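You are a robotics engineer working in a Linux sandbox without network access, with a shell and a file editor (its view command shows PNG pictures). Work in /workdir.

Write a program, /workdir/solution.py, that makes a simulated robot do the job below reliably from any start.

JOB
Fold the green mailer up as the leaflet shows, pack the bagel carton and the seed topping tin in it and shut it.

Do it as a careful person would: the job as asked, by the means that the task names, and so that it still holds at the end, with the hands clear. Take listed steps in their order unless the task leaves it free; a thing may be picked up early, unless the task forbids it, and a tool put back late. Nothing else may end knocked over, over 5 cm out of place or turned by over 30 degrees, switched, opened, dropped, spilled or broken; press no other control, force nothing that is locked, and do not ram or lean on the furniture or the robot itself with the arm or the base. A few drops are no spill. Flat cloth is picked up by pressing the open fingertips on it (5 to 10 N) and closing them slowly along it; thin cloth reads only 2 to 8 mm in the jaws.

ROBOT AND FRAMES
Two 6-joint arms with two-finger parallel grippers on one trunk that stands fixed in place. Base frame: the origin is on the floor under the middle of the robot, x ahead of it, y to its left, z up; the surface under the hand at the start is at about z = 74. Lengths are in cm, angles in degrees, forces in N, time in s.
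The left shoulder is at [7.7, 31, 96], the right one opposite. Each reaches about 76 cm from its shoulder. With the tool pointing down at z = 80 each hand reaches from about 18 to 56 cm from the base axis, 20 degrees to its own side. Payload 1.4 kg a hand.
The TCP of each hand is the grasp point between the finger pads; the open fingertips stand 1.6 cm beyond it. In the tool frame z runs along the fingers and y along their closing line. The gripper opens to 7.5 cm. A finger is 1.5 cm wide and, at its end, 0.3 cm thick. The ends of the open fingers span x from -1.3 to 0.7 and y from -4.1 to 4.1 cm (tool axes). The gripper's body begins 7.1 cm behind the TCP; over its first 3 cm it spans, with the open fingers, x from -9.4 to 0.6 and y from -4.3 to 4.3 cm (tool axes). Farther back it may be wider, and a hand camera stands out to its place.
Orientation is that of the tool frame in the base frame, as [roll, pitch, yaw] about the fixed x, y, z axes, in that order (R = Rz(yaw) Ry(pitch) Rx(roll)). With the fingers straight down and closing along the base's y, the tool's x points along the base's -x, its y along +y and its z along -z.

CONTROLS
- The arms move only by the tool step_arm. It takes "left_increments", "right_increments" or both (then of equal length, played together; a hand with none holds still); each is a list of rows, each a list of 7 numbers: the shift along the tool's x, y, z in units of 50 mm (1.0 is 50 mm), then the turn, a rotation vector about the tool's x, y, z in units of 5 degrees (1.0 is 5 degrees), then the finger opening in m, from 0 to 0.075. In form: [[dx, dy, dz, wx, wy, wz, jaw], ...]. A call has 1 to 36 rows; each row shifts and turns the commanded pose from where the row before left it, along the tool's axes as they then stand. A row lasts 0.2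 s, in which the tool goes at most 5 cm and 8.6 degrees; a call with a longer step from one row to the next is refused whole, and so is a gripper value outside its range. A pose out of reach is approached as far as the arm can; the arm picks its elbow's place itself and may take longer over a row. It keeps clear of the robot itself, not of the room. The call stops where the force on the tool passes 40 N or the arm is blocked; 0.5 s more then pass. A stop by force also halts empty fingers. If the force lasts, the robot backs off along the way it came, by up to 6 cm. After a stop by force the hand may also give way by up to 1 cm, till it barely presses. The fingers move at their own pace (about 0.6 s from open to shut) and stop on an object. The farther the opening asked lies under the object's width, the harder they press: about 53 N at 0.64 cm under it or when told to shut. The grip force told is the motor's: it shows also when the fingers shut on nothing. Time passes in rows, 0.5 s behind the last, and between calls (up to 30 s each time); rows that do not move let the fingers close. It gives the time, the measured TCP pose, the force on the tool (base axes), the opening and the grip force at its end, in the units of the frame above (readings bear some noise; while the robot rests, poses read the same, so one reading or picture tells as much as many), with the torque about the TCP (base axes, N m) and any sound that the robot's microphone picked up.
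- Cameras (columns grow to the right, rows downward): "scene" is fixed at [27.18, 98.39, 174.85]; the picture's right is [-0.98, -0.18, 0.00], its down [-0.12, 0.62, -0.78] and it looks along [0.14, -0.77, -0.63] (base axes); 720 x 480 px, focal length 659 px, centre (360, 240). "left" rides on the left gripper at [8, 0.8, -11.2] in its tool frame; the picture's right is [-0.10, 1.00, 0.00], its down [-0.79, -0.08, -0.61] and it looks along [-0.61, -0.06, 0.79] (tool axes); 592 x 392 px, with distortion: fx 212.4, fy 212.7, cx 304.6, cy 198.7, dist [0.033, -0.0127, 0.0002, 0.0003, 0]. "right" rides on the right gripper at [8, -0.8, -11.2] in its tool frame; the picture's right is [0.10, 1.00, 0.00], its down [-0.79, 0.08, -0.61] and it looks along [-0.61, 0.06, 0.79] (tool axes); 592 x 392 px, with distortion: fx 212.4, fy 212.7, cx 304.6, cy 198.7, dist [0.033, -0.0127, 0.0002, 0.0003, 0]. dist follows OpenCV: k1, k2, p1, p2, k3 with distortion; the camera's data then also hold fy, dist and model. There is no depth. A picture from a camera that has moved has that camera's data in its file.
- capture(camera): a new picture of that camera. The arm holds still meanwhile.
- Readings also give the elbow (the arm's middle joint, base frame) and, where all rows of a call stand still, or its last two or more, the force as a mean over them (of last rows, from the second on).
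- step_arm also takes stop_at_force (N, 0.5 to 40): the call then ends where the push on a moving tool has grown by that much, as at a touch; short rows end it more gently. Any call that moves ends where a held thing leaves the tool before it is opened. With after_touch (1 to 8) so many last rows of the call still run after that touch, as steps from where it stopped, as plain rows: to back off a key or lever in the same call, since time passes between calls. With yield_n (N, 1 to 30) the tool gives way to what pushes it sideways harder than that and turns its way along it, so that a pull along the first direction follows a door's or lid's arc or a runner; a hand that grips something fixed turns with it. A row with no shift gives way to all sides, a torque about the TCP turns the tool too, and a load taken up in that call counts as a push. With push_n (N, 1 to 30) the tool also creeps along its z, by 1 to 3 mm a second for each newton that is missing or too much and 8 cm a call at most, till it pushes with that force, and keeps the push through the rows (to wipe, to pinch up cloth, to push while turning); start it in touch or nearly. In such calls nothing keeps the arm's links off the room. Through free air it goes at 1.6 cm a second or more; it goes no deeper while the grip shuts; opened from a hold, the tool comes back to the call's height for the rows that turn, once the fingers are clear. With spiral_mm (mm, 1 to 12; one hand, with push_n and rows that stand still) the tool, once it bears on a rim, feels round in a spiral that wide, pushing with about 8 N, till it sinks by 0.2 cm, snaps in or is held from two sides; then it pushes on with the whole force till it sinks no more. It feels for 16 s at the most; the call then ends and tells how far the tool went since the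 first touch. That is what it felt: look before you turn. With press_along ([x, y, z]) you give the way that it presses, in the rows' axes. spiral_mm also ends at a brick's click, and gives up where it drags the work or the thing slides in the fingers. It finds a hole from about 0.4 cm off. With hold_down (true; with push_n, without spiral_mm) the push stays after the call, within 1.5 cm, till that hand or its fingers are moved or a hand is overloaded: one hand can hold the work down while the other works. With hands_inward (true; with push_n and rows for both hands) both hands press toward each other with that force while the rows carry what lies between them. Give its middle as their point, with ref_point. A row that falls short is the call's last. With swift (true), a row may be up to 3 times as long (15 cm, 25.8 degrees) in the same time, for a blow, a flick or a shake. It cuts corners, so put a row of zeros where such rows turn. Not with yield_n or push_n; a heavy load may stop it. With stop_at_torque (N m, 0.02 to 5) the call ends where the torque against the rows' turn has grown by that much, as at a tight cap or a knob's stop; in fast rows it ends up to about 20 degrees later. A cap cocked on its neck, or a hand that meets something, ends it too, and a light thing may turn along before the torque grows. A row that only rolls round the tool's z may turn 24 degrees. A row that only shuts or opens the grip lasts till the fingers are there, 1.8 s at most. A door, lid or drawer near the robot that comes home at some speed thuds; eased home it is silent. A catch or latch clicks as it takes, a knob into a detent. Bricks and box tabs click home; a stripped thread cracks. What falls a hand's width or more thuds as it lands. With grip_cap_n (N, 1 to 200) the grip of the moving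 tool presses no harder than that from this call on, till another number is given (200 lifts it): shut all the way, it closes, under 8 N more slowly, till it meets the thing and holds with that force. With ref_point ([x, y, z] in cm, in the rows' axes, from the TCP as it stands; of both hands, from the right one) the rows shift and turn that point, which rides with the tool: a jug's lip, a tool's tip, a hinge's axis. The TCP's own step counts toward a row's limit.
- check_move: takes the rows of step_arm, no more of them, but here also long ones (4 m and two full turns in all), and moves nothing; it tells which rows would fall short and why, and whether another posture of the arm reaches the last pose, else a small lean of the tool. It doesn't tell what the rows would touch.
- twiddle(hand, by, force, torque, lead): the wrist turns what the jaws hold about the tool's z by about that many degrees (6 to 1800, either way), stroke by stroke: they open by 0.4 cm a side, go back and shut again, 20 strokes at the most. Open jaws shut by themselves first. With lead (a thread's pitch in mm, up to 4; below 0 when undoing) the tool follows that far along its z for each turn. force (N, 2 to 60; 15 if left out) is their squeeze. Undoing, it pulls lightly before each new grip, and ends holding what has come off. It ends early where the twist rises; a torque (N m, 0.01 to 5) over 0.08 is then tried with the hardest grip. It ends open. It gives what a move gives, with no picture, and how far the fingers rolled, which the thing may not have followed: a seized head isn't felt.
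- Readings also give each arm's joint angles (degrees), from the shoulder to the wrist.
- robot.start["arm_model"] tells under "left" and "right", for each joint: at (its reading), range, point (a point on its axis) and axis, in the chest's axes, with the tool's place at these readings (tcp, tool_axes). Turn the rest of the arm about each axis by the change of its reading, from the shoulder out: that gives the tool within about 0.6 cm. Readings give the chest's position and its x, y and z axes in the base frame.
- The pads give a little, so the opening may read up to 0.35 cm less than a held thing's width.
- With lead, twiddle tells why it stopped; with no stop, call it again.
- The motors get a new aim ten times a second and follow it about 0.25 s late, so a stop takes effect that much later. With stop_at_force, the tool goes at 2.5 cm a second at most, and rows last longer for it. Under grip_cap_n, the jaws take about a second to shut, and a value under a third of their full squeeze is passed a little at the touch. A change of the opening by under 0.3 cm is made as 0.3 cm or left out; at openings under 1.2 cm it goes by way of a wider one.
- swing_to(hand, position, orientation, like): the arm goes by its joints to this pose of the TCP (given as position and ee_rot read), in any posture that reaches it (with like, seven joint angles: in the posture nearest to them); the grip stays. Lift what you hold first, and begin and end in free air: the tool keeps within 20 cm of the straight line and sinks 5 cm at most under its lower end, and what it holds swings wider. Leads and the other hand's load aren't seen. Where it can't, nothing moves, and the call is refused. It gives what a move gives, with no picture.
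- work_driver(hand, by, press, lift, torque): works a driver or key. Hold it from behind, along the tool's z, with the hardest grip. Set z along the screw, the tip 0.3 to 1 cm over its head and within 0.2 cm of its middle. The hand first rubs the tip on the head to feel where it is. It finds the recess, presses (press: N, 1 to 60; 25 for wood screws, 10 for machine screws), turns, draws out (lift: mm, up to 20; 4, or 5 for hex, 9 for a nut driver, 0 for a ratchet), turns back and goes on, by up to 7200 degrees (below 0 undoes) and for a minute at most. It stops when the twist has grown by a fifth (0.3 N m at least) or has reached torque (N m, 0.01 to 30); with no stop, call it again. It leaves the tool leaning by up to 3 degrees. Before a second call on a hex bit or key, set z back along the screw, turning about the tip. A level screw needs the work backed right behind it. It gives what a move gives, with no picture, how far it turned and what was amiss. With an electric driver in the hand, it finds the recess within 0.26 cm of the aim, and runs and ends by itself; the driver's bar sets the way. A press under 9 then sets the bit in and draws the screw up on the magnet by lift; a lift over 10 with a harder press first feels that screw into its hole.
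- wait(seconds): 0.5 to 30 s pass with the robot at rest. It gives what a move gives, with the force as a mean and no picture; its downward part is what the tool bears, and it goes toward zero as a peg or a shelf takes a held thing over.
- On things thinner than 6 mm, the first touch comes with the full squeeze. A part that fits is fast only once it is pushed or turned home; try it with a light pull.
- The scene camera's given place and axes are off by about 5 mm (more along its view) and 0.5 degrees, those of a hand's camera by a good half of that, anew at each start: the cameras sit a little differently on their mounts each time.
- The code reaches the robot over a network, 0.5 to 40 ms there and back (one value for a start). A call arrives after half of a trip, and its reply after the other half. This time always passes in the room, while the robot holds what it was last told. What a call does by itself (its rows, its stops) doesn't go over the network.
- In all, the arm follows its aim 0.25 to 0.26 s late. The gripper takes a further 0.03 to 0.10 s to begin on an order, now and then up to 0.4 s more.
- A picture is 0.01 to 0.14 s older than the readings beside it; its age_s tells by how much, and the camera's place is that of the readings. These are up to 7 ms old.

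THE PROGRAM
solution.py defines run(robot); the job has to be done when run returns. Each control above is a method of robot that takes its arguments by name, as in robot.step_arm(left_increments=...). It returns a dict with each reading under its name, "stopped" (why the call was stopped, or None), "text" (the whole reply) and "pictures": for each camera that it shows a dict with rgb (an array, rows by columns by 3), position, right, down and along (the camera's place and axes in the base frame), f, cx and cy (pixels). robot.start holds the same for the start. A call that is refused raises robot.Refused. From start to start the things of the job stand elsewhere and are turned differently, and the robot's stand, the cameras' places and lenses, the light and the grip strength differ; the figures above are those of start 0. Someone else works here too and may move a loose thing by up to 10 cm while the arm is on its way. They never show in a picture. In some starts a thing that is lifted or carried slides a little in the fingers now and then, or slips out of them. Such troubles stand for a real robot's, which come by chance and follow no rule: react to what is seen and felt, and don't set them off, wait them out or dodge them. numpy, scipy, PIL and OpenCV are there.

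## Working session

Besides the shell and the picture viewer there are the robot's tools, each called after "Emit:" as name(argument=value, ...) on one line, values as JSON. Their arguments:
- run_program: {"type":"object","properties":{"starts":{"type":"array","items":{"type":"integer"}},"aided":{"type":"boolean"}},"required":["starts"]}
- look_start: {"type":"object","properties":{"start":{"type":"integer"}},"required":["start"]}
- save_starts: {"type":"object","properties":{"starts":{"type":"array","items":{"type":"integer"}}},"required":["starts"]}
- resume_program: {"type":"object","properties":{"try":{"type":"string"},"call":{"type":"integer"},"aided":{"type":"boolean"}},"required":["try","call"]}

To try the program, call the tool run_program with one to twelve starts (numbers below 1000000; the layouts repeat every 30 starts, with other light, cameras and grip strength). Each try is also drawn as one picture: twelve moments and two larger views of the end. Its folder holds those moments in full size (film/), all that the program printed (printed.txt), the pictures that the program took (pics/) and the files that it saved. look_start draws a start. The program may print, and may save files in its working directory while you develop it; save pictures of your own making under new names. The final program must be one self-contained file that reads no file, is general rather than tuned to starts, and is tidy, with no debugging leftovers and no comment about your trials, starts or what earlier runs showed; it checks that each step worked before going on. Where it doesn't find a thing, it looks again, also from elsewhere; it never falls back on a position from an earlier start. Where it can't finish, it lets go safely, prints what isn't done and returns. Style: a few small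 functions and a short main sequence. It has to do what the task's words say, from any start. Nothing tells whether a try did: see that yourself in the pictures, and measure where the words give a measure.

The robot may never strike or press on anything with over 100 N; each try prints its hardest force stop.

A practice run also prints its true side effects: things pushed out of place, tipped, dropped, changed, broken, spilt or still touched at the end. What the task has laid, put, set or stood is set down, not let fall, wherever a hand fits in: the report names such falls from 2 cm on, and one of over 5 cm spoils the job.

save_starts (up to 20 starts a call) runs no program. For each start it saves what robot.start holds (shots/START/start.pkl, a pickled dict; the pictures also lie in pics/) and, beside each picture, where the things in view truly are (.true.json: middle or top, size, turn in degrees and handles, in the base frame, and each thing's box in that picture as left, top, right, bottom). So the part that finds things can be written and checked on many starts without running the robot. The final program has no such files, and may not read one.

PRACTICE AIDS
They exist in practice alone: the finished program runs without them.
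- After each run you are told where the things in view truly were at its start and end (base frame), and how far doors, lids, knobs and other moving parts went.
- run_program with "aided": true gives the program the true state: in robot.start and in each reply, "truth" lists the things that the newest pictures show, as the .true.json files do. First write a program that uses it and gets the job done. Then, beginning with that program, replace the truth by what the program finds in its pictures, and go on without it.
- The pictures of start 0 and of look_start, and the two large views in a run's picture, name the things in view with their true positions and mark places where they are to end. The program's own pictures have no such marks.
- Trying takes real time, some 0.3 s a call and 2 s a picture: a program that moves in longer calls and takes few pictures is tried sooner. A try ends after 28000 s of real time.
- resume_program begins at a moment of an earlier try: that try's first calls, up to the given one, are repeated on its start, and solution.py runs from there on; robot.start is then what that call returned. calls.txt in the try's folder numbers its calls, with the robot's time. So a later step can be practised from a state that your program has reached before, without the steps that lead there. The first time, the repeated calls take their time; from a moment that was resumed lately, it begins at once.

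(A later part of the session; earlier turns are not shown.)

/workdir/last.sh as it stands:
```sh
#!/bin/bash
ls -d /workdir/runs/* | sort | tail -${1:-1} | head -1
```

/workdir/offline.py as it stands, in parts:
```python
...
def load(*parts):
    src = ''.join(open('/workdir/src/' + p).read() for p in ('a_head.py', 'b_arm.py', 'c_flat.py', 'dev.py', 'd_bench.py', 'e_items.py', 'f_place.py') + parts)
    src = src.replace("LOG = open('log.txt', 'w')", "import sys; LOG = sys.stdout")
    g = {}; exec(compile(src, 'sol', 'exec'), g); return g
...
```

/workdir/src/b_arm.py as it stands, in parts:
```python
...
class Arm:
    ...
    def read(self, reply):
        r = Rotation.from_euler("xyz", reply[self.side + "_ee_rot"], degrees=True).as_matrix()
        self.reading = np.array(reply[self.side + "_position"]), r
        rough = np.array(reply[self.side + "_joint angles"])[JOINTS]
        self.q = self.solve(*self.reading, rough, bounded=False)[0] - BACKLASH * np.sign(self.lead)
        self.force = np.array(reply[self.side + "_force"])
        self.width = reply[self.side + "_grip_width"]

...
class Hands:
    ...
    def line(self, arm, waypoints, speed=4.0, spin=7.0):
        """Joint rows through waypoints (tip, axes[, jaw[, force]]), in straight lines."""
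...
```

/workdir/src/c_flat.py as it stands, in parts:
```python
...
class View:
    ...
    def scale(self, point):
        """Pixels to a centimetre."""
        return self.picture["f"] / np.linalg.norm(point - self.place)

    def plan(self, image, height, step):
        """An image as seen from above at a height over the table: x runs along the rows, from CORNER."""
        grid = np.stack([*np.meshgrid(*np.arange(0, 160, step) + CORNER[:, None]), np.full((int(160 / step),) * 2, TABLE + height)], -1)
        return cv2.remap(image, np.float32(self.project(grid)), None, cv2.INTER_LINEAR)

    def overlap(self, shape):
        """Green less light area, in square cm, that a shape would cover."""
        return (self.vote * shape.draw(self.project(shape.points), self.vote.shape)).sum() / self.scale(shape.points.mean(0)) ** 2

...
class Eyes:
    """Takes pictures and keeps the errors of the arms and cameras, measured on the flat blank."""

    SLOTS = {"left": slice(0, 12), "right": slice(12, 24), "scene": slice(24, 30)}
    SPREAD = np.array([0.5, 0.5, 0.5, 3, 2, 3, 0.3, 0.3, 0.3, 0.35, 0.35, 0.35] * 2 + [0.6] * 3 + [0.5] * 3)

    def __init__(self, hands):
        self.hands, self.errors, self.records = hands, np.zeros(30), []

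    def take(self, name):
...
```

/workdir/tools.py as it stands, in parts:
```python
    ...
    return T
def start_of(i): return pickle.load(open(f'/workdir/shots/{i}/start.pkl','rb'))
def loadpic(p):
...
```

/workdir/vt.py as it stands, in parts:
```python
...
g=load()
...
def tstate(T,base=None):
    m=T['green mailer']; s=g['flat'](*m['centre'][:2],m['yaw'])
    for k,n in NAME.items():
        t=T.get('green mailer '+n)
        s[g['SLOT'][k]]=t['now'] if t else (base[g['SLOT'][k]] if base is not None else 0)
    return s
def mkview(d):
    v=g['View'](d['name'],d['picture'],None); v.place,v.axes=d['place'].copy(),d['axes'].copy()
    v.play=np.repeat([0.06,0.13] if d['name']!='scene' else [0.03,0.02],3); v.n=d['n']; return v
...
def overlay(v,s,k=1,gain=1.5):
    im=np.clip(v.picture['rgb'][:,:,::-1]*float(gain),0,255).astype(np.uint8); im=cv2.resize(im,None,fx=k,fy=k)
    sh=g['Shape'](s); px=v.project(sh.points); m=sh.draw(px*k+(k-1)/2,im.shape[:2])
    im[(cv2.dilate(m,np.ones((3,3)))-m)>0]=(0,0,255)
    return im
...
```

Emit:
run_program(starts=[1], aided=true)

```text
start 1: the program ran to its end; ended at 265 s after 198 calls; force stops 0; side effects: post box right back ear is still touched; picture: runs/070_start1/film.png
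truly, at the start (base frame, cm): green mailer middle [37.5, -7.0, 74.1], turned -91.0 degrees; bagel carton middle [49.2, 28.5, 75.1], turned 33.0 degrees; green mailer inside top [37.9, -7.0, 74.3], turned -91.0 degrees; seed topping tin middle [47.7, -26.5, 74.8], turned -11.0 degrees; green mailer right inner wall middle [37.3, -26.4, 74.1], turned to 0.0 degrees (shut 90.0, open 0.0); green mailer right wall top middle [37.3, -23.0, 74.1], turned to 0.0 degrees (shut 90.0, open 0.0); green mailer right front ear middle [28.7, -18.4, 74.1], turned to -0.0 degrees (shut 90.0, open 0.0); green mailer left inner wall middle [37.7, 12.4, 74.1], turned to 0.0 degrees (shut 90.0, open 0.0); green mailer right outer wall middle [37.3, -19.5, 74.1], turned to -0.0 degrees (shut 90.0, open 0.0); green mailer left wall top middle [37.7, 9.0, 74.1], turned to 0.0 degrees (shut 90.0, open 0.0); green mailer right back ear middle [46.0, -18.6, 74.1], turned to 0.0 degrees (shut 90.0, open 0.0)
truly, at the end (base frame, cm): green mailer middle [41.8, 2.0, 74.2], turned -86.0 degrees; bagel carton middle [48.8, 37.1, 75.1], turned 1.0 degrees; green mailer inside top [42.2, 2.1, 74.3], turned -86.0 degrees; seed topping tin middle [50.0, -32.9, 74.8], turned -5.0 degrees; green mailer right back ear middle [51.1, -6.6, 76.6], turned to 84.6 degrees (shut 90.0, open 0.0); green mailer right lid wing middle [60.0, -7.2, 74.2], turned to 0.0 degrees (shut 90.0, open 0.0); green mailer back wall middle [50.6, 2.7, 74.2], turned to -0.0 degrees (shut 90.0, open 0.0); green mailer lid middle [59.2, 3.3, 74.2], turned to 0.1 degrees (shut 90.0, open 0.0); green mailer right outer wall middle [42.7, -10.4, 74.2], turned to 0.0 degrees (shut 90.0, open 0.0); green mailer left inner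 wall middle [40.4, 21.4, 74.2], turned to -0.0 degrees (shut 90.0, open 0.0); green mailer left front ear middle [37.3, 10.7, 77.7], turned to 90.6 degrees (shut 90.0, open 0.0); green mailer left wall top middle [40.7, 18.0, 74.2], turned to 0.2 degrees (shut 90.0, open 0.0); green mailer right front ear middle [38.5, -7.0, 77.7], turned to 95.1 degrees (shut 90.0, open 0.0); green mailer right wall top middle [42.9, -13.9, 74.2], turned to 0.1 degrees (shut 90.0, open 0.0); green mailer left outer wall middle [40.9, 14.5, 74.2], turned to 0.0 degrees (shut 90.0, open 0.0); green mailer tuck flap middle [67.5, 3.8, 74.2], turned to -0.0 degrees (shut 90.0, open 0.0)
truly, parts that move: green mailer right inner wall turns from 90 (shut) to 0 (open) degrees: 0 at the start, 0 to 0 on the way, 0 at the end; green mailer right wall top turns from 90 (shut) to 0 (open) degrees: 0 at the start, 0 to 0.1 on the way, 0.1 at the end; green mailer right front ear turns from 90 (shut) to 0 (open) degrees: -0 at the start, -29.9 to 172 on the way, 95.1 at the end; green mailer left inner wall turns from 90 (shut) to 0 (open) degrees: 0 at the start, 0 to 0 on the way, -0 at the end; green mailer right outer wall turns from 90 (shut) to 0 (open) degrees: -0 at the start, -0 to 0.2 on the way, 0 at the end; green mailer left wall top turns from 90 (shut) to 0 (open) degrees: 0 at the start, 0 to 0.2 on the way, 0.2 at the end; green mailer right back ear turns from 90 (shut) to 0 (open) degrees: 0 at the start, 0 to 165.3 on the way, 84.6 at the end; green mailer front wall turns from 90 (shut) to 0 (open) degrees: 0 at the start, 0 to 148 on the way, 76.7 at the end
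```

```bash
cd /workdir && cat $(./last.sh)/log.txt | grep -E "STAGE|SEE|ITEM|TROUBLE|MISS|calib|goal" | cut -c1-220 | head -70; tail -12 $(./last.sh)/log.txt | cut -c1-200
```

```text
STAGE lay 0
calibrated on 8/9 [ 37.38  -7.23 -91.11] [ 0.37 -0.1   0.05  1.74  1.5  -0.91 -0.07 -0.12  0.03  0.02  0.2   0.05 -0.17  0.04 -0.13 -4.26 -0.94 -1.76  0.03 -0.35 -0.1   0.01 -0.09  0.07 -0.29  0.5  -0.06  0.4  -0.04  0.1
  SEE (37.4 -7.2 -91.1) err (-0.12 -0.23 -0.11)   
goal [ 40.72   0.   -90.  ]
  ITEM bagel (49.2 28.4 30.0) (49.2 28.5 75.1 33.0)
  ITEM bagel (49.3 28.4 31.9) (49.2 28.5 75.1 33.0)
  ITEM seed  (47.6 -26.9 17.5) (47.7 -26.5 74.8 -11.0)
  ITEM seed  (47.4 -26.6 -1.3) (47.7 -26.5 74.8 -11.0)
  ITEM seed  (50.7 -32.4 44.4) (50.8 -32.3 74.8 -4.0)
  ITEM seed  (50.7 -32.4 13.7) (50.8 -32.3 74.8 -4.0)
  SEE (37.4 -7.1 -90.9) err (-0.10 -0.06 0.11)   
  SEE (41.5 1.0 -89.3) err (-0.15 -0.16 -0.32)   
calibrated on 9/9 [ 41.64   1.02 -89.05] [ 0.28 -0.11  0.08  1.68  1.44 -0.67 -0.04 -0.1  -0.03 -0.03  0.23  0.08 -0.46 -0.04 -0.08 -4.07 -1.21 -2.25 -0.09 -0.37 -0.08  0.09 -0.18  0.04 -0.4   0.53 -0.06  0.38  0.01  0.2
  SEE (41.6 1.0 -89.0) err (-0.06 -0.18 -0.05)   
STAGE lbe 76
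  SEE (41.7 1.0 -89.1) err (-0.01 -0.20 -0.08) 274 lbe=-1/0 
  SEE (41.7 1.0 -89.1) err (-0.03 -0.22 -0.11) 272 lbe=7/9 
  SEE (41.6 0.9 -89.3) err (-0.11 -0.32 -0.34) 267 lbe=15/16 
  SEE (41.7 1.1 -89.2) err (-0.02 -0.13 -0.18) 304 lbe=174/88 
STAGE rbe 101
  SEE (41.7 1.2 -89.1) err (-0.03 -0.02 -0.10) 324 lbe=174/88 rbe=-1/0 
  SEE (41.7 1.2 -89.1) err (0.00 -0.05 -0.07) 323 lbe=174/88 rbe=6/8 
  SEE (41.6 1.2 -89.1) err (-0.05 -0.04 -0.07) 316 lbe=174/88 rbe=19/21 
  SEE (41.7 1.1 -89.1) err (0.11 -0.13 -0.06) 337 lbe=174/88 rbe=174/85 
STAGE front 126
  SEE (40.9 1.5 -90.8) err (-0.04 -0.14 0.24) 625 front=24/24 lbe=174/88 rbe=174/85 
  SEE (40.8 1.5 -90.7) err (-0.02 -0.10 0.29) 553 front=175/76 lfe=2/-11 lbe=174/88 rfe=-7/-11 rbe=174/85 
STAGE rfe 151
  SEE (40.7 1.7 -87.6) err (-0.16 -0.10 0.35) 396 front=175/84 lfe=4/-11 lbe=174/88 rfe=-6/-11 rbe=174/85 
  SEE (41.0 1.7 -87.0) err (-0.03 -0.21 -0.00) 575 front=178/76 lfe=6/-11 lbe=174/88 rfe=55/90 rbe=174/85 
  SEE (41.2 1.9 -83.9) err (-0.13 -0.16 0.08) 435 front=176/84 lfe=8/-11 lbe=174/88 rfe=54/90 rbe=174/85 
  SEE (41.3 2.1 -83.1) err (-0.08 -0.13 -0.13) 565 front=178/76 lfe=10/-11 lbe=174/88 rfe=82/95 rbe=174/85 
STAGE lfe 181
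  SEE (41.6 1.9 -85.8) err (-0.12 -0.17 -0.76) 413 front=175/84 lfe=11/-11 lbe=174/88 rfe=81/95 rbe=174/85 
  SEE (41.8 1.9 -86.1) err (-0.04 -0.08 -0.10) 584 front=162/77 lfe=120/91 lbe=174/88 rfe=81/95 rbe=174/85 
STAGE back 196
MISS right 1.1 at [51.01 -6.47 82.15] q [25.92 76.61 13.58 85.23 93.02 23.87]
MISS right 0.6 at [51.01 -6.47 76.95] q [25.93 82.4  13.58 81.11 93.04 23.82]
MISS right 1.2 at [50.59 -6.5  77.34] q [27.18 84.9   7.15 83.92 96.27 24.61]
MISS right 4.3 at [49.88 -6.55 77.81] q [27.18 83.58  6.43 83.78 96.32 24.61]
TROUBLE a place is out of reach
191  R(18.9 -2.0 13.9) e(-0.1 -0.0 -0.1) F(0 -2 -3) j7.0   
192  L(-10.9 -5.9 10.9) e(-0.0 -0.1 -0.1) F(0 -1 -4) j6.0   
193  L(-18.8 -2.2 14.0) e(0.2 -0.2 -0.0) F(-0 4 -1) j7.0   
  SEE (41.8 1.9 -86.1) err (-0.04 -0.08 -0.10) 584 front=162/77 lfe=120/91 lbe=174/88 rfe=81/95 rbe=174/85 
STAGE back 196
MISS right 1.1 at [51.01 -6.47 82.15] q [25.92 76.61 13.58 85.23 93.02 23.87]
MISS right 0.6 at [51.01 -6.47 76.95] q [25.93 82.4  13.58 81.11 93.04 23.82]
197  R(9.2 8.2 2.6) e(0.1 -0.3 -0.3) F(-2 5 -0) j4.0   
198  R(9.5 7.5 1.4) e(0.4 -0.9 -1.5) F(-3 5 -4) j0.0   
MISS right 1.2 at [50.59 -6.5  77.34] q [27.18 84.9   7.15 83.92 96.27 24.61]
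MISS right 4.3 at [49.88 -6.55 77.81] q [27.18 83.58  6.43 83.78 96.32 24.61]
TROUBLE a place is out of reach
```

View /workdir/runs/070_start1/film.png

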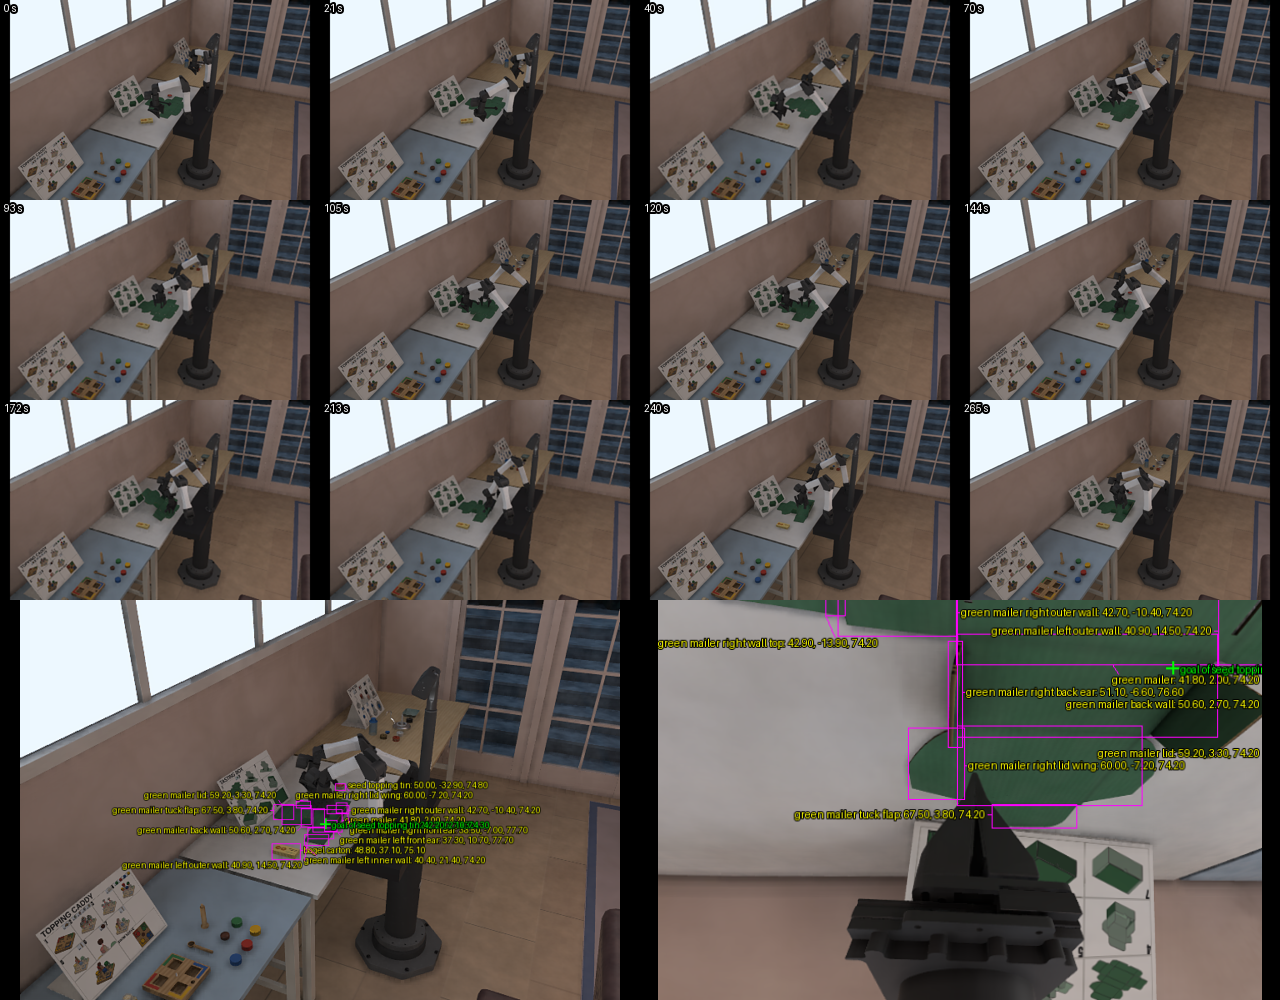

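```bash
cd /workdir && cat vt.py offline.py; ls runs/070_start1/pics | head -8; python3 -c "
import pickle
d=pickle.load(open('runs/070_start1/dev.pkl','rb'))
print([(v['n'],v['name'][0]) for v in d['views']])"; ls runs/070_start1/pics | grep png | tr '\n' ' '
```

```text
from offline import *
from tools import montage
import cv2, glob, time
g=load()
NAME={'front':'front wall','back':'back wall','lid':'lid','tuck':'tuck flap'}
for s in ('left','right'):
    NAME.update({f'{s} front ear':f'{s} front ear',f'{s} back ear':f'{s} back ear',f'{s} outer':f'{s} outer wall',f'{s} top':f'{s} wall top',f'{s} inner':f'{s} inner wall',f'{s} wing':f'{s} lid wing'})
def tstate(T,base=None):
    m=T['green mailer']; s=g['flat'](*m['centre'][:2],m['yaw'])
    for k,n in NAME.items():
        t=T.get('green mailer '+n)
        s[g['SLOT'][k]]=t['now'] if t else (base[g['SLOT'][k]] if base is not None else 0)
    return s
def mkview(d):
    v=g['View'](d['name'],d['picture'],None); v.place,v.axes=d['place'].copy(),d['axes'].copy()
    v.play=np.repeat([0.06,0.13] if d['name']!='scene' else [0.03,0.02],3); v.n=d['n']; return v
def views_of(run): return pickle.load(open(glob.glob(f'/workdir/runs/{run}*/dev.pkl')[0],'rb'))['views']
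def overlay(v,s,k=1,gain=1.5):
    im=np.clip(v.picture['rgb'][:,:,::-1]*float(gain),0,255).astype(np.uint8); im=cv2.resize(im,None,fx=k,fy=k)
    sh=g['Shape'](s); px=v.project(sh.points); m=sh.draw(px*k+(k-1)/2,im.shape[:2])
    im[(cv2.dilate(m,np.ones((3,3)))-m)>0]=(0,0,255)
    return im
np.set_printoptions(precision=2,suppress=True,linewidth=220)
import sys, os, pickle, numpy as np
def load(*parts):
    src = ''.join(open('/workdir/src/' + p).read() for p in ('a_head.py', 'b_arm.py', 'c_flat.py', 'dev.py', 'd_bench.py', 'e_items.py', 'f_place.py') + parts)
    src = src.replace("LOG = open('log.txt', 'w')", "import sys; LOG = sys.stdout")
    g = {}; exec(compile(src, 'sol', 'exec'), g); return g
class Fake:
    def __init__(s, start): s.start = start
000_left.json
000_left.png
000_right.json
000_right.png
000_scene.json
000_scene.png
002_scene.json
002_scene.png
[(2, 's'), (4, 'l'), (5, 'r'), (7, 'l'), (8, 'r'), (10, 'l'), (11, 'r'), (13, 'l'), (14, 'r'), (16, 's'), (18, 'l'), (28, 's'), (30, 'r'), (32, 'r'), (41, 'r'), (43, 'r'), (50, 's'), (51, 'l'), (52, 'r'), (56, 's'), (57, 'l'), (58, 'r'), (60, 's'), (62, 'l'), (63, 'r'), (65, 'l'), (66, 'r'), (68, 'l'), (69, 'r'), (71, 'l'), (72, 'r'), (80, 's'), (81, 'l'), (85, 's'), (86, 'l'), (90, 's'), (91, 'l'), (96, 's'), (97, 'l'), (105, 's'), (106, 'r'), (110, 's'), (111, 'r'), (115, 's'), (116, 'r'), (121, 's'), (122, 'r'), (138, 's'), (139, 'l'), (140, 'r'), (149, 's'), (150, 'l'), (151, 'r'), (153, 's'), (154, 'r'), (164, 's'), (165, 'r'), (166, 'l'), (168, 's'), (169, 'r'), (179, 's'), (180, 'r'), (181, 'l'), (183, 's'), (184, 'l'), (194, 's'), (195, 'l'), (196, 'r')]
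000_left.png 000_right.png 000_scene.png 002_scene.png 004_left.png 005_right.png 008_left.png 009_right.png 011_left.png 012_right.png 015_left.png 016_right.png 018_scene.png 020_left.png 032_scene.png 034_right.png 036_right.png 047_right.png 049_right.png 058_scene.png 059_left.png 060_right.png 065_scene.png 066_left.png 067_right.png 069_scene.png 071_left.png 072_right.png 075_left.png 076_right.png 078_left.png 079_right.png 082_left.png 083_right.png 093_scene.png 094_left.png 099_scene.png 100_left.png 105_scene.png 106_left.png 112_scene.png 113_left.png 122_scene.png 123_right.png 127_scene.png 128_right.png 132_scene.png 133_right.png 139_scene.png 140_right.png 159_scene.png 160_left.png 161_right.png 171_scene.png 172_left.png 173_right.png 175_scene.png 176_right.png 187_scene.png 188_right.png 189_left.png 191_scene.png 192_right.png 203_scene.png 204_right.png 205_left.png 207_scene.png 208_left.png 219_scene.png 220_left.png 221_right.png 
```

```bash
cd /workdir && python3 - <<'E'
s=open('vt.py').read()
s=s.replace("""def views_of(run): return pickle.load(open(glob.glob(f'/workdir/runs/{run}*/dev.pkl')[0],'rb'))['views']""",
"""def data_of(run):
    d=glob.glob(f'/workdir/runs/{run}*')[0]; data=pickle.load(open(d+'/dev.pkl','rb'))
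    pics=sorted(glob.glob(d+'/pics/*.png'),key=lambda p:int(os.path.basename(p).split('_')[0])); pics=pics[len(pics)-len(data['views']):]
    for v,p in zip(data['views'],pics):
        assert v['name'] in os.path.basename(p),(v['n'],p)
        v['file']=p
    return data
def views_of(run): return data_of(run)['views']
def at_calls(run,*ns): return [d for d in views_of(run) if d['n'] in ns]""")
s=s.replace("def mkview(d):\n","def mkview(d):\n    d['picture']['rgb']=cv2.imread(d['file'])[:,:,::-1].copy()\n")
open('vt.py','w').write(s)
E
cat > tmp/a.py <<'E'
import sys; sys.path.insert(0,'/workdir')
from vt import *
ims=[]
for ns,k in (((96,97),'left back ear'),((149,150,151),'front')):
    ds=at_calls('070',*ns); vs=[mkview(d) for d in ds]; t=tstate(ds[-1]['truth'])
    for v in vs:
        row=[]
        for a in range(0,181,15):
            s=t.copy(); s[g['SLOT'][k]]=a; row.append(v.overlap(g['Shape'](s)))
        print(v.name,np.round(np.array(row)-row[-1],1))
        if v.name!='scene':
            ims.append(overlay(v,t)); ims.append(cv2.cvtColor(np.uint8(v.vote*127+128),cv2.COLOR_GRAY2BGR))
cv2.imwrite('/workdir/tmp/a.png',np.vstack([np.hstack(ims[i:i+2]) for i in (0,2,4)]))
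E
python3 tmp/a.py
```

```text
scene [-16.8 -10.6  -2.6  -0.5  -0.5  -0.4  -0.4  -0.3  -0.2  -0.2  -0.1  -0.    0. ]
left [-58.7 -54.  -44.1 -29.7 -11.8  -8.8  -7.9  -6.7  -5.4  -3.9  -2.5  -1.1   0. ]
scene [-91.8 -76.1 -51.9 -23.8  -6.6  -1.6  -1.3  -0.6  -1.   -0.7  -0.5  -0.2   0. ]
left [-179.5 -174.1 -150.8 -112.   -60.5   -6.2  -19.8  -18.   -13.5   -9.3   -6.1   -2.9    0. ]
right [-161.3 -160.2 -140.2 -103.5  -53.6    2.6  -14.7  -16.4  -12.7   -9.5   -6.3   -3.     0. ]
```

View /workdir/tmp/a.png

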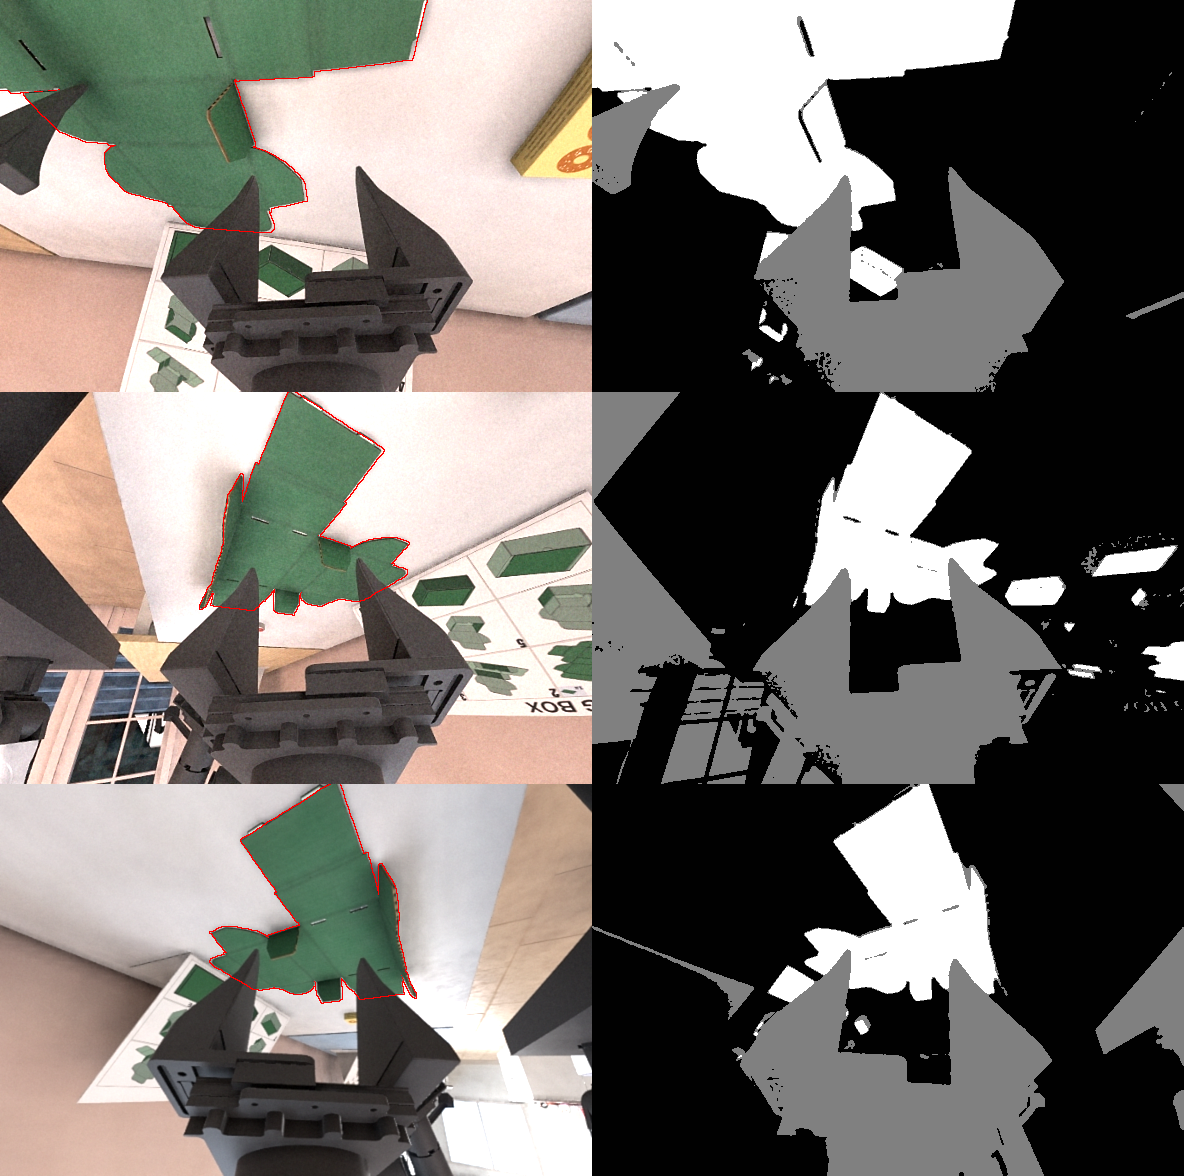

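```bash
cd /workdir && python3 - <<'E'
p='src/c_flat.py'; s=open(p).read()
s=s.replace(".sum() / self.scale(shape.points.mean(0)) ** 2",".sum() / self.scale(shape.points[0]) ** 2")
open(p,'w').write(s)
E
cat tmp/plans.py; cat > tmp/a.py <<'E'
import sys; sys.path.insert(0,'/workdir')
from vt import *
ims=[]
for i in range(30):
    st=pickle.load(open(f'/workdir/shots/{i}/start.pkl','rb'))
    v=g['View']('scene',st['pictures']['scene'],None)
    p=v.plan(np.clip(v.rgb*1.3,0,255).astype(np.uint8),0,0.5)[:,:,::-1]
    p=np.ascontiguousarray(p[70:250,50:240])
    for x in (20,30,70,80): cv2.line(p,(2*x,0),(2*x,179),(0,0,255),1)
    cv2.putText(p,str(i),(3,14),0,0.5,(0,255,255),1); ims.append(p)
cv2.imwrite('/workdir/tmp/a.png',np.vstack([np.hstack(ims[i:i+6]) for i in range(0,30,6)]))
E
python3 tmp/a.py
```

```text
import sys; sys.path.insert(0,'/workdir')
from tools import *
from offline import *
g=load('e_moves.py')
ims=[]
k=2.6
for i in range(30):
    pic=start_of(i)['pictures']['scene']
    xs=np.arange(105,8,-1/k); ys=np.arange(62,-62,-1/k)
    P=np.stack([*np.meshgrid(ys,xs)[::-1],np.full((len(xs),len(ys)),74.)],-1)
    px=proj(pic,P).astype(np.float32)
    im=cv2.remap(pic['rgb'][:,:,::-1].copy(),px[...,0],px[...,1],cv2.INTER_LINEAR)
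    im=np.clip(im*(170/np.percentile(im,80)),0,255).astype(np.uint8)
    f=lambda x,y:(int((62-y)*k),int((105-x)*k))
    o=g['OUTLINE']@g['turn']([0,0,1],-90)[:2,:2].T+[39,0]
    cv2.polylines(im,[np.array([f(*p) for p in o])],True,(0,0,255),1)
    ims.append(im)
montage(ims,6,'/workdir/tmp/m.png',1,list(range(30)))
```

View /workdir/tmp/a.png

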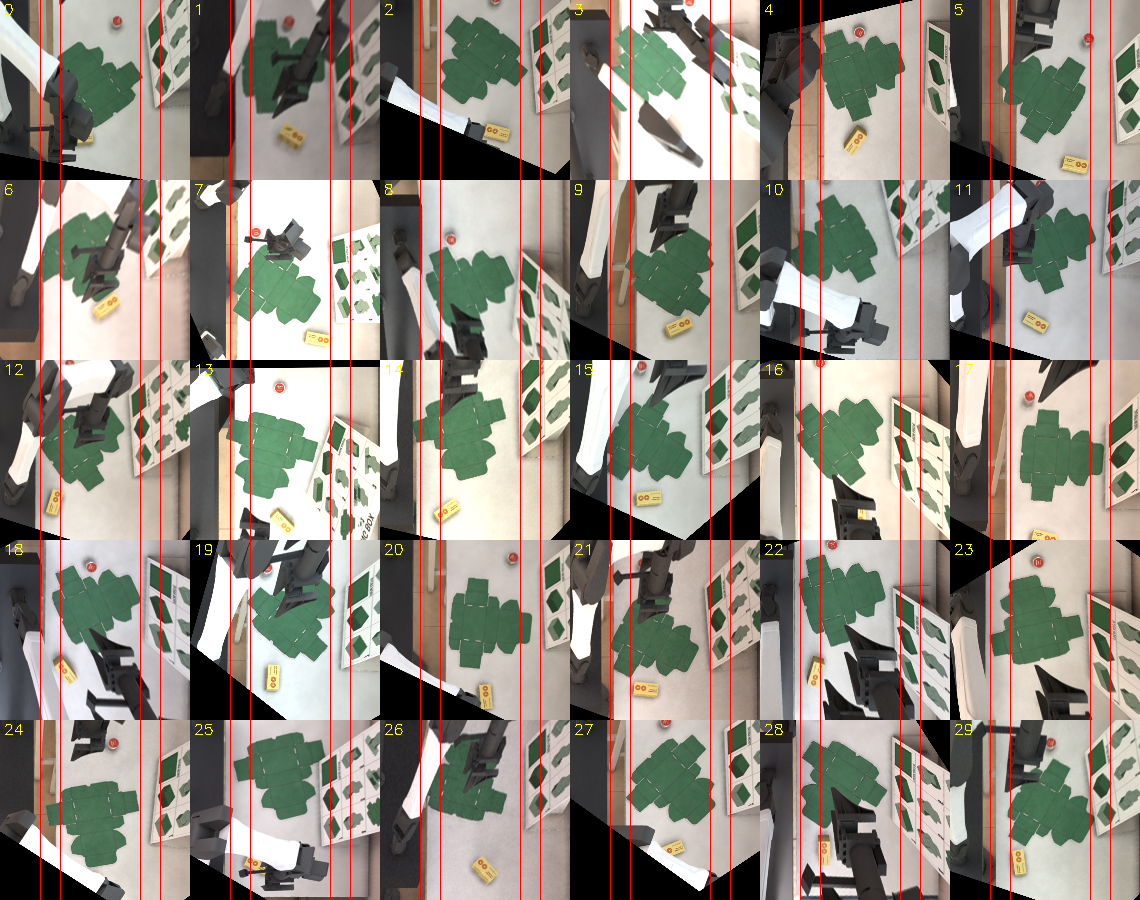

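```bash
cd /workdir && sed -n '/^17 /,/^56 /p' runs/070_start1/log.txt | cut -c1-170 | head -48; sed -n '/^STAGE front/,/^STAGE rfe/p' runs/070_start1/log.txt | cut -c1-170
```

```text
17  L(49.2 28.0 82.0) e(-0.0 -0.3 0.2) F(-9 2 -0) j7.5   
  ITEM bagel (49.3 28.4 31.9) (49.2 28.5 75.1 33.0)
19  L(49.0 28.5 74.9) e(-0.2 0.0 0.1) F(0 -0 1) j7.5   
20  L(49.0 28.4 74.9) e(-0.3 0.0 0.0) F(-6 -1 -1) j7.5   
21  L(49.3 28.6 75.0) e(-0.0 0.1 0.1) F(-2 -1 2) j7.5   
22  L(49.3 28.5 75.0) e(-0.0 0.1 0.2) F(-3 -0 1) j7.5   
23  L(49.2 28.5 75.0) e(-0.0 0.1 0.1) F(-2 -1 1) j5.5   
24  L(49.2 28.5 75.0) e(-0.0 0.1 0.1) F(-1 -0 1) j5.5   
25  L(49.0 37.0 75.0) e(-0.0 0.0 0.0) F(1 -2 3) j5.5   
26  L(49.0 37.0 74.9) e(-0.0 -0.0 -0.1) F(1 0 1) j7.5   
27  L(49.0 37.0 82.9) e(0.0 0.0 -0.0) F(1 -1 -2) j7.5   
29  R(42.0 -37.9 96.0) e(-0.0 0.1 0.0) F(0 -1 -0) j7.5   
  ITEM seed  (47.6 -26.9 17.5) (47.7 -26.5 74.8 -11.0)
31  R(47.7 -26.8 81.8) e(0.2 0.1 0.1) F(4 -0 2) j7.5   
  ITEM seed  (47.4 -26.6 -1.3) (47.7 -26.5 74.8 -11.0)
33  R(47.5 -26.7 75.4) e(0.1 -0.1 0.7) F(-0 0 4) j7.5   
34  R(47.5 -26.7 75.4) e(0.1 -0.1 0.7) F(-3 -1 4) j7.5   
35  R(47.5 -26.7 75.4) e(0.1 -0.1 0.7) F(-2 -2 4) j7.5   
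36  R(47.5 -26.7 75.4) e(0.1 -0.1 0.7) F(-3 -1 4) j7.5   
37  R(47.3 -26.8 74.3) e(-0.1 -0.2 -0.3) F(2 0 -0) j0.0   
38  R(47.2 -26.7 74.3) e(-0.2 -0.1 -0.3) F(-5 -1 1) j7.5   
39  R(47.2 -26.8 81.3) e(0.0 -0.1 0.0) F(2 -1 -3) j7.5   
40  R(47.4 -26.6 81.7) e(-0.0 0.1 -0.0) F(-1 0 -1) j7.5   
  ITEM seed  (50.7 -32.4 44.4) (50.8 -32.3 74.8 -4.0)
42  R(50.6 -32.4 81.8) e(-0.0 0.1 0.1) F(-5 0 0) j7.5   
  ITEM seed  (50.7 -32.4 13.7) (50.8 -32.3 74.8 -4.0)
44  R(50.7 -32.5 74.7) e(-0.0 -0.0 0.0) F(-2 1 2) j7.5   
45  R(50.7 -32.5 74.5) e(-0.0 -0.1 -0.1) F(1 1 2) j5.3   
46  R(50.7 -32.5 74.5) e(-0.0 -0.1 -0.1) F(1 1 2) j5.3   
47  R(49.7 -32.9 74.6) e(-0.3 0.1 -0.2) F(-2 1 3) j5.3   
48  R(49.9 -32.9 74.6) e(-0.1 0.1 -0.2) F(2 -0 0) j7.5   
49  R(50.1 -33.0 82.4) e(0.2 -0.1 -0.2) F(-0 -0 -4) j7.5   
  SEE (37.4 -7.1 -90.9) err (-0.10 -0.06 0.11)   
53  L(39.3 4.3 79.2) e(-0.1 -0.2 -0.1) F(2 -0 2) j0.0 R(39.4 -18.5 79.1) e(0.0 0.1 -0.2) F(5 1 -2) j0.0   
54  L(44.4 15.9 74.1) e(0.3 1.4 -0.2) F(-9 -2 9) j0.0 R(44.6 -8.2 74.3) e(0.6 0.4 -0.0) F(-4 -7 9) j0.0 M(41.7 1.2 -89)  
55  L(44.4 15.8 85.9) e(0.0 -0.1 -0.2) F(1 -1 -2) j7.0 R(44.6 -8.4 86.1) e(0.0 -0.2 -0.1) F(-1 -0 -3) j7.0   
  SEE (41.5 1.0 -89.3) err (-0.15 -0.16 -0.32)   
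59  L(23.7 45.8 92.0) e(-0.3 -0.2 0.0) F(3 2 1) j7.0 R(24.2 -46.0 92.1) e(0.3 -0.0 0.1) F(4 -1 -0) j7.0   
61  L(33.3 23.0 88.2) e(-0.2 -0.0 0.2) F(3 1 1) j0.0 R(33.4 -20.9 88.1) e(-0.2 0.1 0.1) F(3 -1 0) j0.0   
64  L(45.4 25.0 84.0) e(-0.2 -0.0 0.0) F(-6 -1 0) j0.0 R(45.4 -23.0 84.0) e(-0.1 -0.0 -0.0) F(-8 -1 -1) j0.0   
67  L(41.3 17.1 85.9) e(-0.2 0.1 -0.1) F(5 -0 -0) j0.0 R(41.6 -15.1 86.0) e(0.1 -0.1 -0.0) F(5 1 -0) j0.0   
70  L(31.5 17.0 81.9) e(-0.1 0.0 -0.1) F(-2 -0 -2) j0.0 R(31.6 -15.0 82.0) e(0.1 -0.1 0.0) F(-5 -3 -0) j0.0   
calibrated on 9/9 [ 41.64   1.02 -89.05] [ 0.28 -0.11  0.08  1.68  1.44 -0.67 -0.04 -0.1  -0.03 -0.03  0.23  0.08 -0.46 -0.04 -0.08 -4.07 -1.21 -2.25 -0.09 -0.37 -0.08  0
  SEE (41.6 1.0 -89.0) err (-0.06 -0.18 -0.05)   
73  L(-16.1 -9.8 9.1) e(0.1 0.1 0.2) F(3 5 -1) j0.0   
74  L(-18.9 -2.1 14.0) e(0.1 -0.1 0.0) F(1 -6 -1) j7.0   
75  R(16.0 -10.3 8.9) e(0.1 -0.0 -0.1) F(-0 -0 -3) j0.0   
76  R(19.0 -2.0 14.0) e(0.0 -0.0 -0.0) F(-2 -2 -1) j7.0   
STAGE front 126
127  L(-5.1 -9.1 0.3) e(-0.1 -0.5 0.0) F(2 1 13) j3.0   
128  R(8.8 8.5 2.3) e(-0.2 0.4 0.1) F(-4 7 1) j4.5   
129  R(8.8 8.3 2.0) e(-0.2 0.1 -0.2) F(-1 -1 2) j0.3 rbe=89  
130  R(9.3 4.6 8.3) e(0.3 -1.0 -0.2) F(5 -10 -1) j0.3 M(40.8 0.8 -91 tilt27) bw=4 fw=26 rbe=90  
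131  L(-4.9 -13.2 5.9) e(0.1 -0.2 -0.1) F(0 3 -1) j3.0 M(41.0 0.7 -89 tilt27)  
132  R(9.2 7.5 2.7) e(0.2 -0.7 0.5) F(-0 -1 3) j0.3 M(42.8 1.2 -89 tilt6) bw=7 fw=25 lbe=88  
133  R(8.9 8.3 2.6) e(-0.1 0.1 0.4) F(0 -0 1) j4.0 M(40.9 1.6 -91) fw=24 rbe=85  
134  R(9.3 7.6 7.3) e(0.4 -0.6 -1.3) F(-5 9 -0) j4.0   
135  R(19.1 -2.3 13.6) e(0.1 -0.3 -0.4) F(-2 1 -1) j7.0   
136  L(-4.9 -13.4 8.8) e(0.0 -0.2 -0.1) F(-0 1 -2) j3.0   
137  L(-18.9 -2.2 14.0) e(0.1 -0.2 -0.0) F(-0 -6 -2) j7.0   
  SEE (40.9 1.5 -90.8) err (-0.04 -0.14 0.24) 625 front=24/24 lbe=174/88 rbe=174/85 
141  L(-1.9 6.4 10.1) e(0.1 -0.0 0.1) F(-1 -1 -1) j7.0   
142  L(-2.2 5.7 -0.2) e(-0.2 -0.7 -0.5) F(4 3 19) j7.0   
143  R(3.4 -2.2 2.5) e(-0.1 -1.4 1.7) F(5 -12 18) j0.0 fw=148 lfe=-30 rfe=-30  
144  R(3.6 -8.5 8.6) e(0.1 0.2 0.1) F(1 1 -3) j0.0 fw=76 lfe=-11 rfe=-11  
145  R(3.7 -8.5 10.5) e(0.1 0.0 -0.1) F(-0 1 -3) j0.0   
146  R(19.1 -2.0 14.0) e(0.1 0.0 -0.0) F(1 -5 -0) j7.0   
147  L(-2.0 5.7 8.8) e(0.3 0.0 0.0) F(1 3 -2) j7.0 M(40.8 1.6 -91)  
148  L(-18.7 -2.6 13.7) e(0.3 -0.6 -0.3) F(2 5 0) j7.0   
  SEE (40.8 1.5 -90.7) err (-0.02 -0.10 0.29) 553 front=175/76 lfe=2/-11 lbe=174/88 rfe=-7/-11 rbe=174/85 
STAGE rfe 151
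```

```bash
cd /workdir && for d in $(ls -d runs/0[3-6]*); do f=$d/log.txt; [ -f $f ] && m=$(grep -o "fw=[0-9]*" $f | cut -d= -f2 | tr '\n' ' ') && [ -n "$m" ] && echo "$d $m" | cut -c1-160; done; grep -n "def crease_front" -A22 tmp/src_067/*.py | cut -d- -f2- | cut -c1-200 | head -40
```

```text
runs/030_start1 20 27 30 34 39 41 42 43 36 20 16 18 33 20 
runs/031_start1 17 22 32 41 53 69 89 95 89 83 77 65 51 
runs/032_start1 43 4 12 
runs/033_start1 57 3 12 14 19 
runs/034_start1 24 28 38 47 57 71 85 107 130 141 145 149 155 159 150 122 93 85 84 
runs/035_start1 86 92 99 101 107 110 111 108 110 106 102 108 116 112 109 86 
runs/036_start1 85 86 85 
runs/037_start1 27 26 149 76 84 83 76 84 85 84 76 
runs/038_start1 147 74 150 83 153 87 85 86 85 84 85 84 
runs/040_start1 84 84 84 
runs/041_start1 84 85 86 
runs/050_start1 88 
runs/053_start1 87 88 
runs/054_start1 85 86 85 84 83 84 83 82 
runs/055_start1 85 86 85 84 83 
runs/057_start1 85 82 83 87 88 88 87 86 87 88 89 
runs/058_start1 89 
runs/060_start1 89 89 
runs/061_start1 89 90 
runs/062_start1 90 88 89 
runs/063_start1 90 
runs/064_start1 90 89 
runs/065_start1 90 
runs/066_start1 90 
runs/067_start1 88 89 
tmp/src_067/e_moves.py:103:def crease_front_ear(bench, arm):
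104-    """Sweeps the ear of the standing front wall round and pinches it flat against the wall."""
105-    def at(angle, radius=3.3, w=2.8, **style):
106-        u, v = polar(radius, angle)
107-        return EAR + u, FRONT + v, w, style
108-    style = dict(lean=35, pitch=-5, roll=90, jaw=7, finger=-1)
109-    bench.go(arm, at(-75, 4, 9, jaw=0), at(-75, 4), at(-60), at(-40), at(-20, jaw=2), at(0, jaw=4), at(20, jaw=7),
110-             *[at(angle) for angle in range(40, 141, 20)], **style)
111-    bench.go(arm, at(150, jaw=5), at(160, jaw=3), at(170, jaw=1.5), at(174, jaw=0.8), at(174), at(174), **style)
112-    bench.go(arm, at(160, jaw=3), at(130, jaw=6), at(90), at(60), at(60, w=9), **style)
113-
114-
115-def start_front_wall(bench, by=62):
116-    """Holds the front wall down and lifts the rest by the standing back ear, which leaves the wall ajar."""
117-    left, right = bench.hands.arms
118-    bench.press(left, 5, -8.6, 16, jaw=3, lean=20, roll=90)
119-    grasp = EAR, 8.2, 2.2
120-    bench.go(right, (EAR, 8, 9), grasp, pitch=8, jaw=4.5)
121-    bench.hands.grip(right, 0, 12)
122-    lifts = [(*grasp, dict(fold=raised(FRONT, -a), pitch=8 - a / 2, force=f * Z))
123-             for a, f in ((5, 1), (15, 2), (35, 2), (by, 2), (by, 2), (28, 0), (15, 0), (4, 0), (0, 0))]
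124-    bench.go(right, *lifts[:6])
125-    bench.go(left, (5, -8.6, 0.5), (5, -10, 2), (5, -13, 6), jaw=3, lean=20, roll=90)
-
tmp/src_067/e_moves.py:131:def crease_front_wall(bench):
132-    """Pushes the front wall, which is ajar, up and right over, so that it springs back to upright."""
133-    left, right = bench.hands.arms
134-    bench.go(right, (17, 2, 10), lean=10, pitch=10, roll=20)
135-    bench.press(left, 2, 6.4, 22, lean=30, roll=90)
136-    front = Flap(3.5, FRONT, -Y, 6.05, lean=8, pitch=27)
137-    at = front.at
138-    bench.go(right, (14, -10, 9, dict(pitch=10)), at(30, 3, tilt=27), at(15, 1.5), at(6, 0.4), at(18, 0, -1.3),
139-             *[at(angle, 0, -1.3, lift=lift, push=0.5) for angle, lift in ((25, 1), (35, 2), (45, 3), (60, 3), (75, 3))],
140-             *[at(angle, -1.2, lift=3, lean=angle / 9) for angle in (90, 110, 130, 150)],
141-             at(163, -1.2, 0.2), at(170, -1.2, 0.2), at(172, -1.2, 0.1), at(172, -1.2, 0.1), **front.style)
142-    for _ in range(3):
143-        bench.go(right, at(150, -1.2, lean=17), at(120, -1.2), at(90, -0.8), at(70, 0), **front.style)
144-        if bench.angle('front wall', 99) > 83:
145-            break
146-        bench.go(right, *[at(angle, -1.2, lift=3, lean=angle / 9) for angle in (90, 110, 130, 150)],
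```

```bash
cd /workdir && cat > tmp/a.py <<'E'
import sys; sys.path.insert(0,'/workdir')
from vt import *
CORNER=g['CORNER']
def table_edge(view):
    rgb, vote = (view.plan(image, 0, 1.0)[50:110, 35:85] for image in (view.rgb, view.vote))
    bright = rgb.sum(-1) + 30
    warmth = (rgb[..., 0] - rgb[..., 2]) / bright
    bare = (vote < 0) & (np.arange(50) > 26)
    top = (vote > 0) | (np.abs(warmth - np.median(warmth[bare])) < 0.03) & (bright > 0.6 * np.median(bright[bare]))
    steps = [top[:, i:i + 3].sum() - top[:, i - 3:i].sum() for i in range(5, 27)]
    return 14.5 + np.argmax(steps), max(steps), top
ims=[]
for i in range(30):
    st=pickle.load(open(f'/workdir/shots/{i}/start.pkl','rb'))
    v=g['View']('scene',st['pictures']['scene'],None)
    e,s,top=table_edge(v); print(i,e,s,end=' | ')
    p=cv2.resize(np.uint8(top)*255,None,fx=3,fy=3,interpolation=0); p=cv2.cvtColor(p,8); cv2.line(p,(int((e-9.5)*3),0),(int((e-9.5)*3),179),(0,0,255),1); ims.append(p)
cv2.imwrite('/workdir/tmp/a.png',np.vstack([np.hstack(ims[i:i+6]) for i in range(0,30,6)]))
E
python3 tmp/a.py
```

```text
0 26.5 26 | 1 22.5 127 | 2 28.5 115 | 3 24.5 110 | 4 31.5 145 | 5 33.5 69 | 6 21.5 84 | 7 23.5 164 | 8 20.5 97 | 9 33.5 139 | 10 22.5 55 | 11 27.5 89 | 12 17.5 65 | 13 22.5 146 | 14 17.5 165 | 15 18.5 78 | 16 17.5 159 | 17 27.5 150 | 18 22.5 97 | 19 28.5 141 | 20 32.5 160 | 21 21.5 157 | 22 17.5 156 | 23 17.5 139 | 24 27.5 123 | 25 17.5 138 | 26 23.5 83 | 27 27.5 114 | 28 17.5 162 | 29 22.5 180 | 
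```

```bash
cd /workdir && cat >> tmp/a.py <<'E'
ims=[]
for i in (0,5,17,24,27,12,25,19):
    st=pickle.load(open(f'/workdir/shots/{i}/start.pkl','rb'))
    v=g['View']('scene',st['pictures']['scene'],None)
    e,s,top=table_edge(v)
    p=v.plan(np.clip(v.rgb*1.2,0,255).astype(np.uint8),0,0.25)[200:440,140:340,::-1].copy()
    t=cv2.cvtColor(cv2.resize(np.uint8(top)*255,None,fx=4,fy=4,interpolation=0),8)[:,:110]
    for im in (p,t): cv2.line(im,(int((e-10)*4),0),(int((e-10)*4),239),(0,0,255),1)
    ims.append(np.hstack([p,t]))
cv2.imwrite('/workdir/tmp/a.png',np.vstack([np.hstack(ims[i:i+4]) for i in (0,4)]))
E
python3 tmp/a.py >/dev/null
```

```text
(no output)
```

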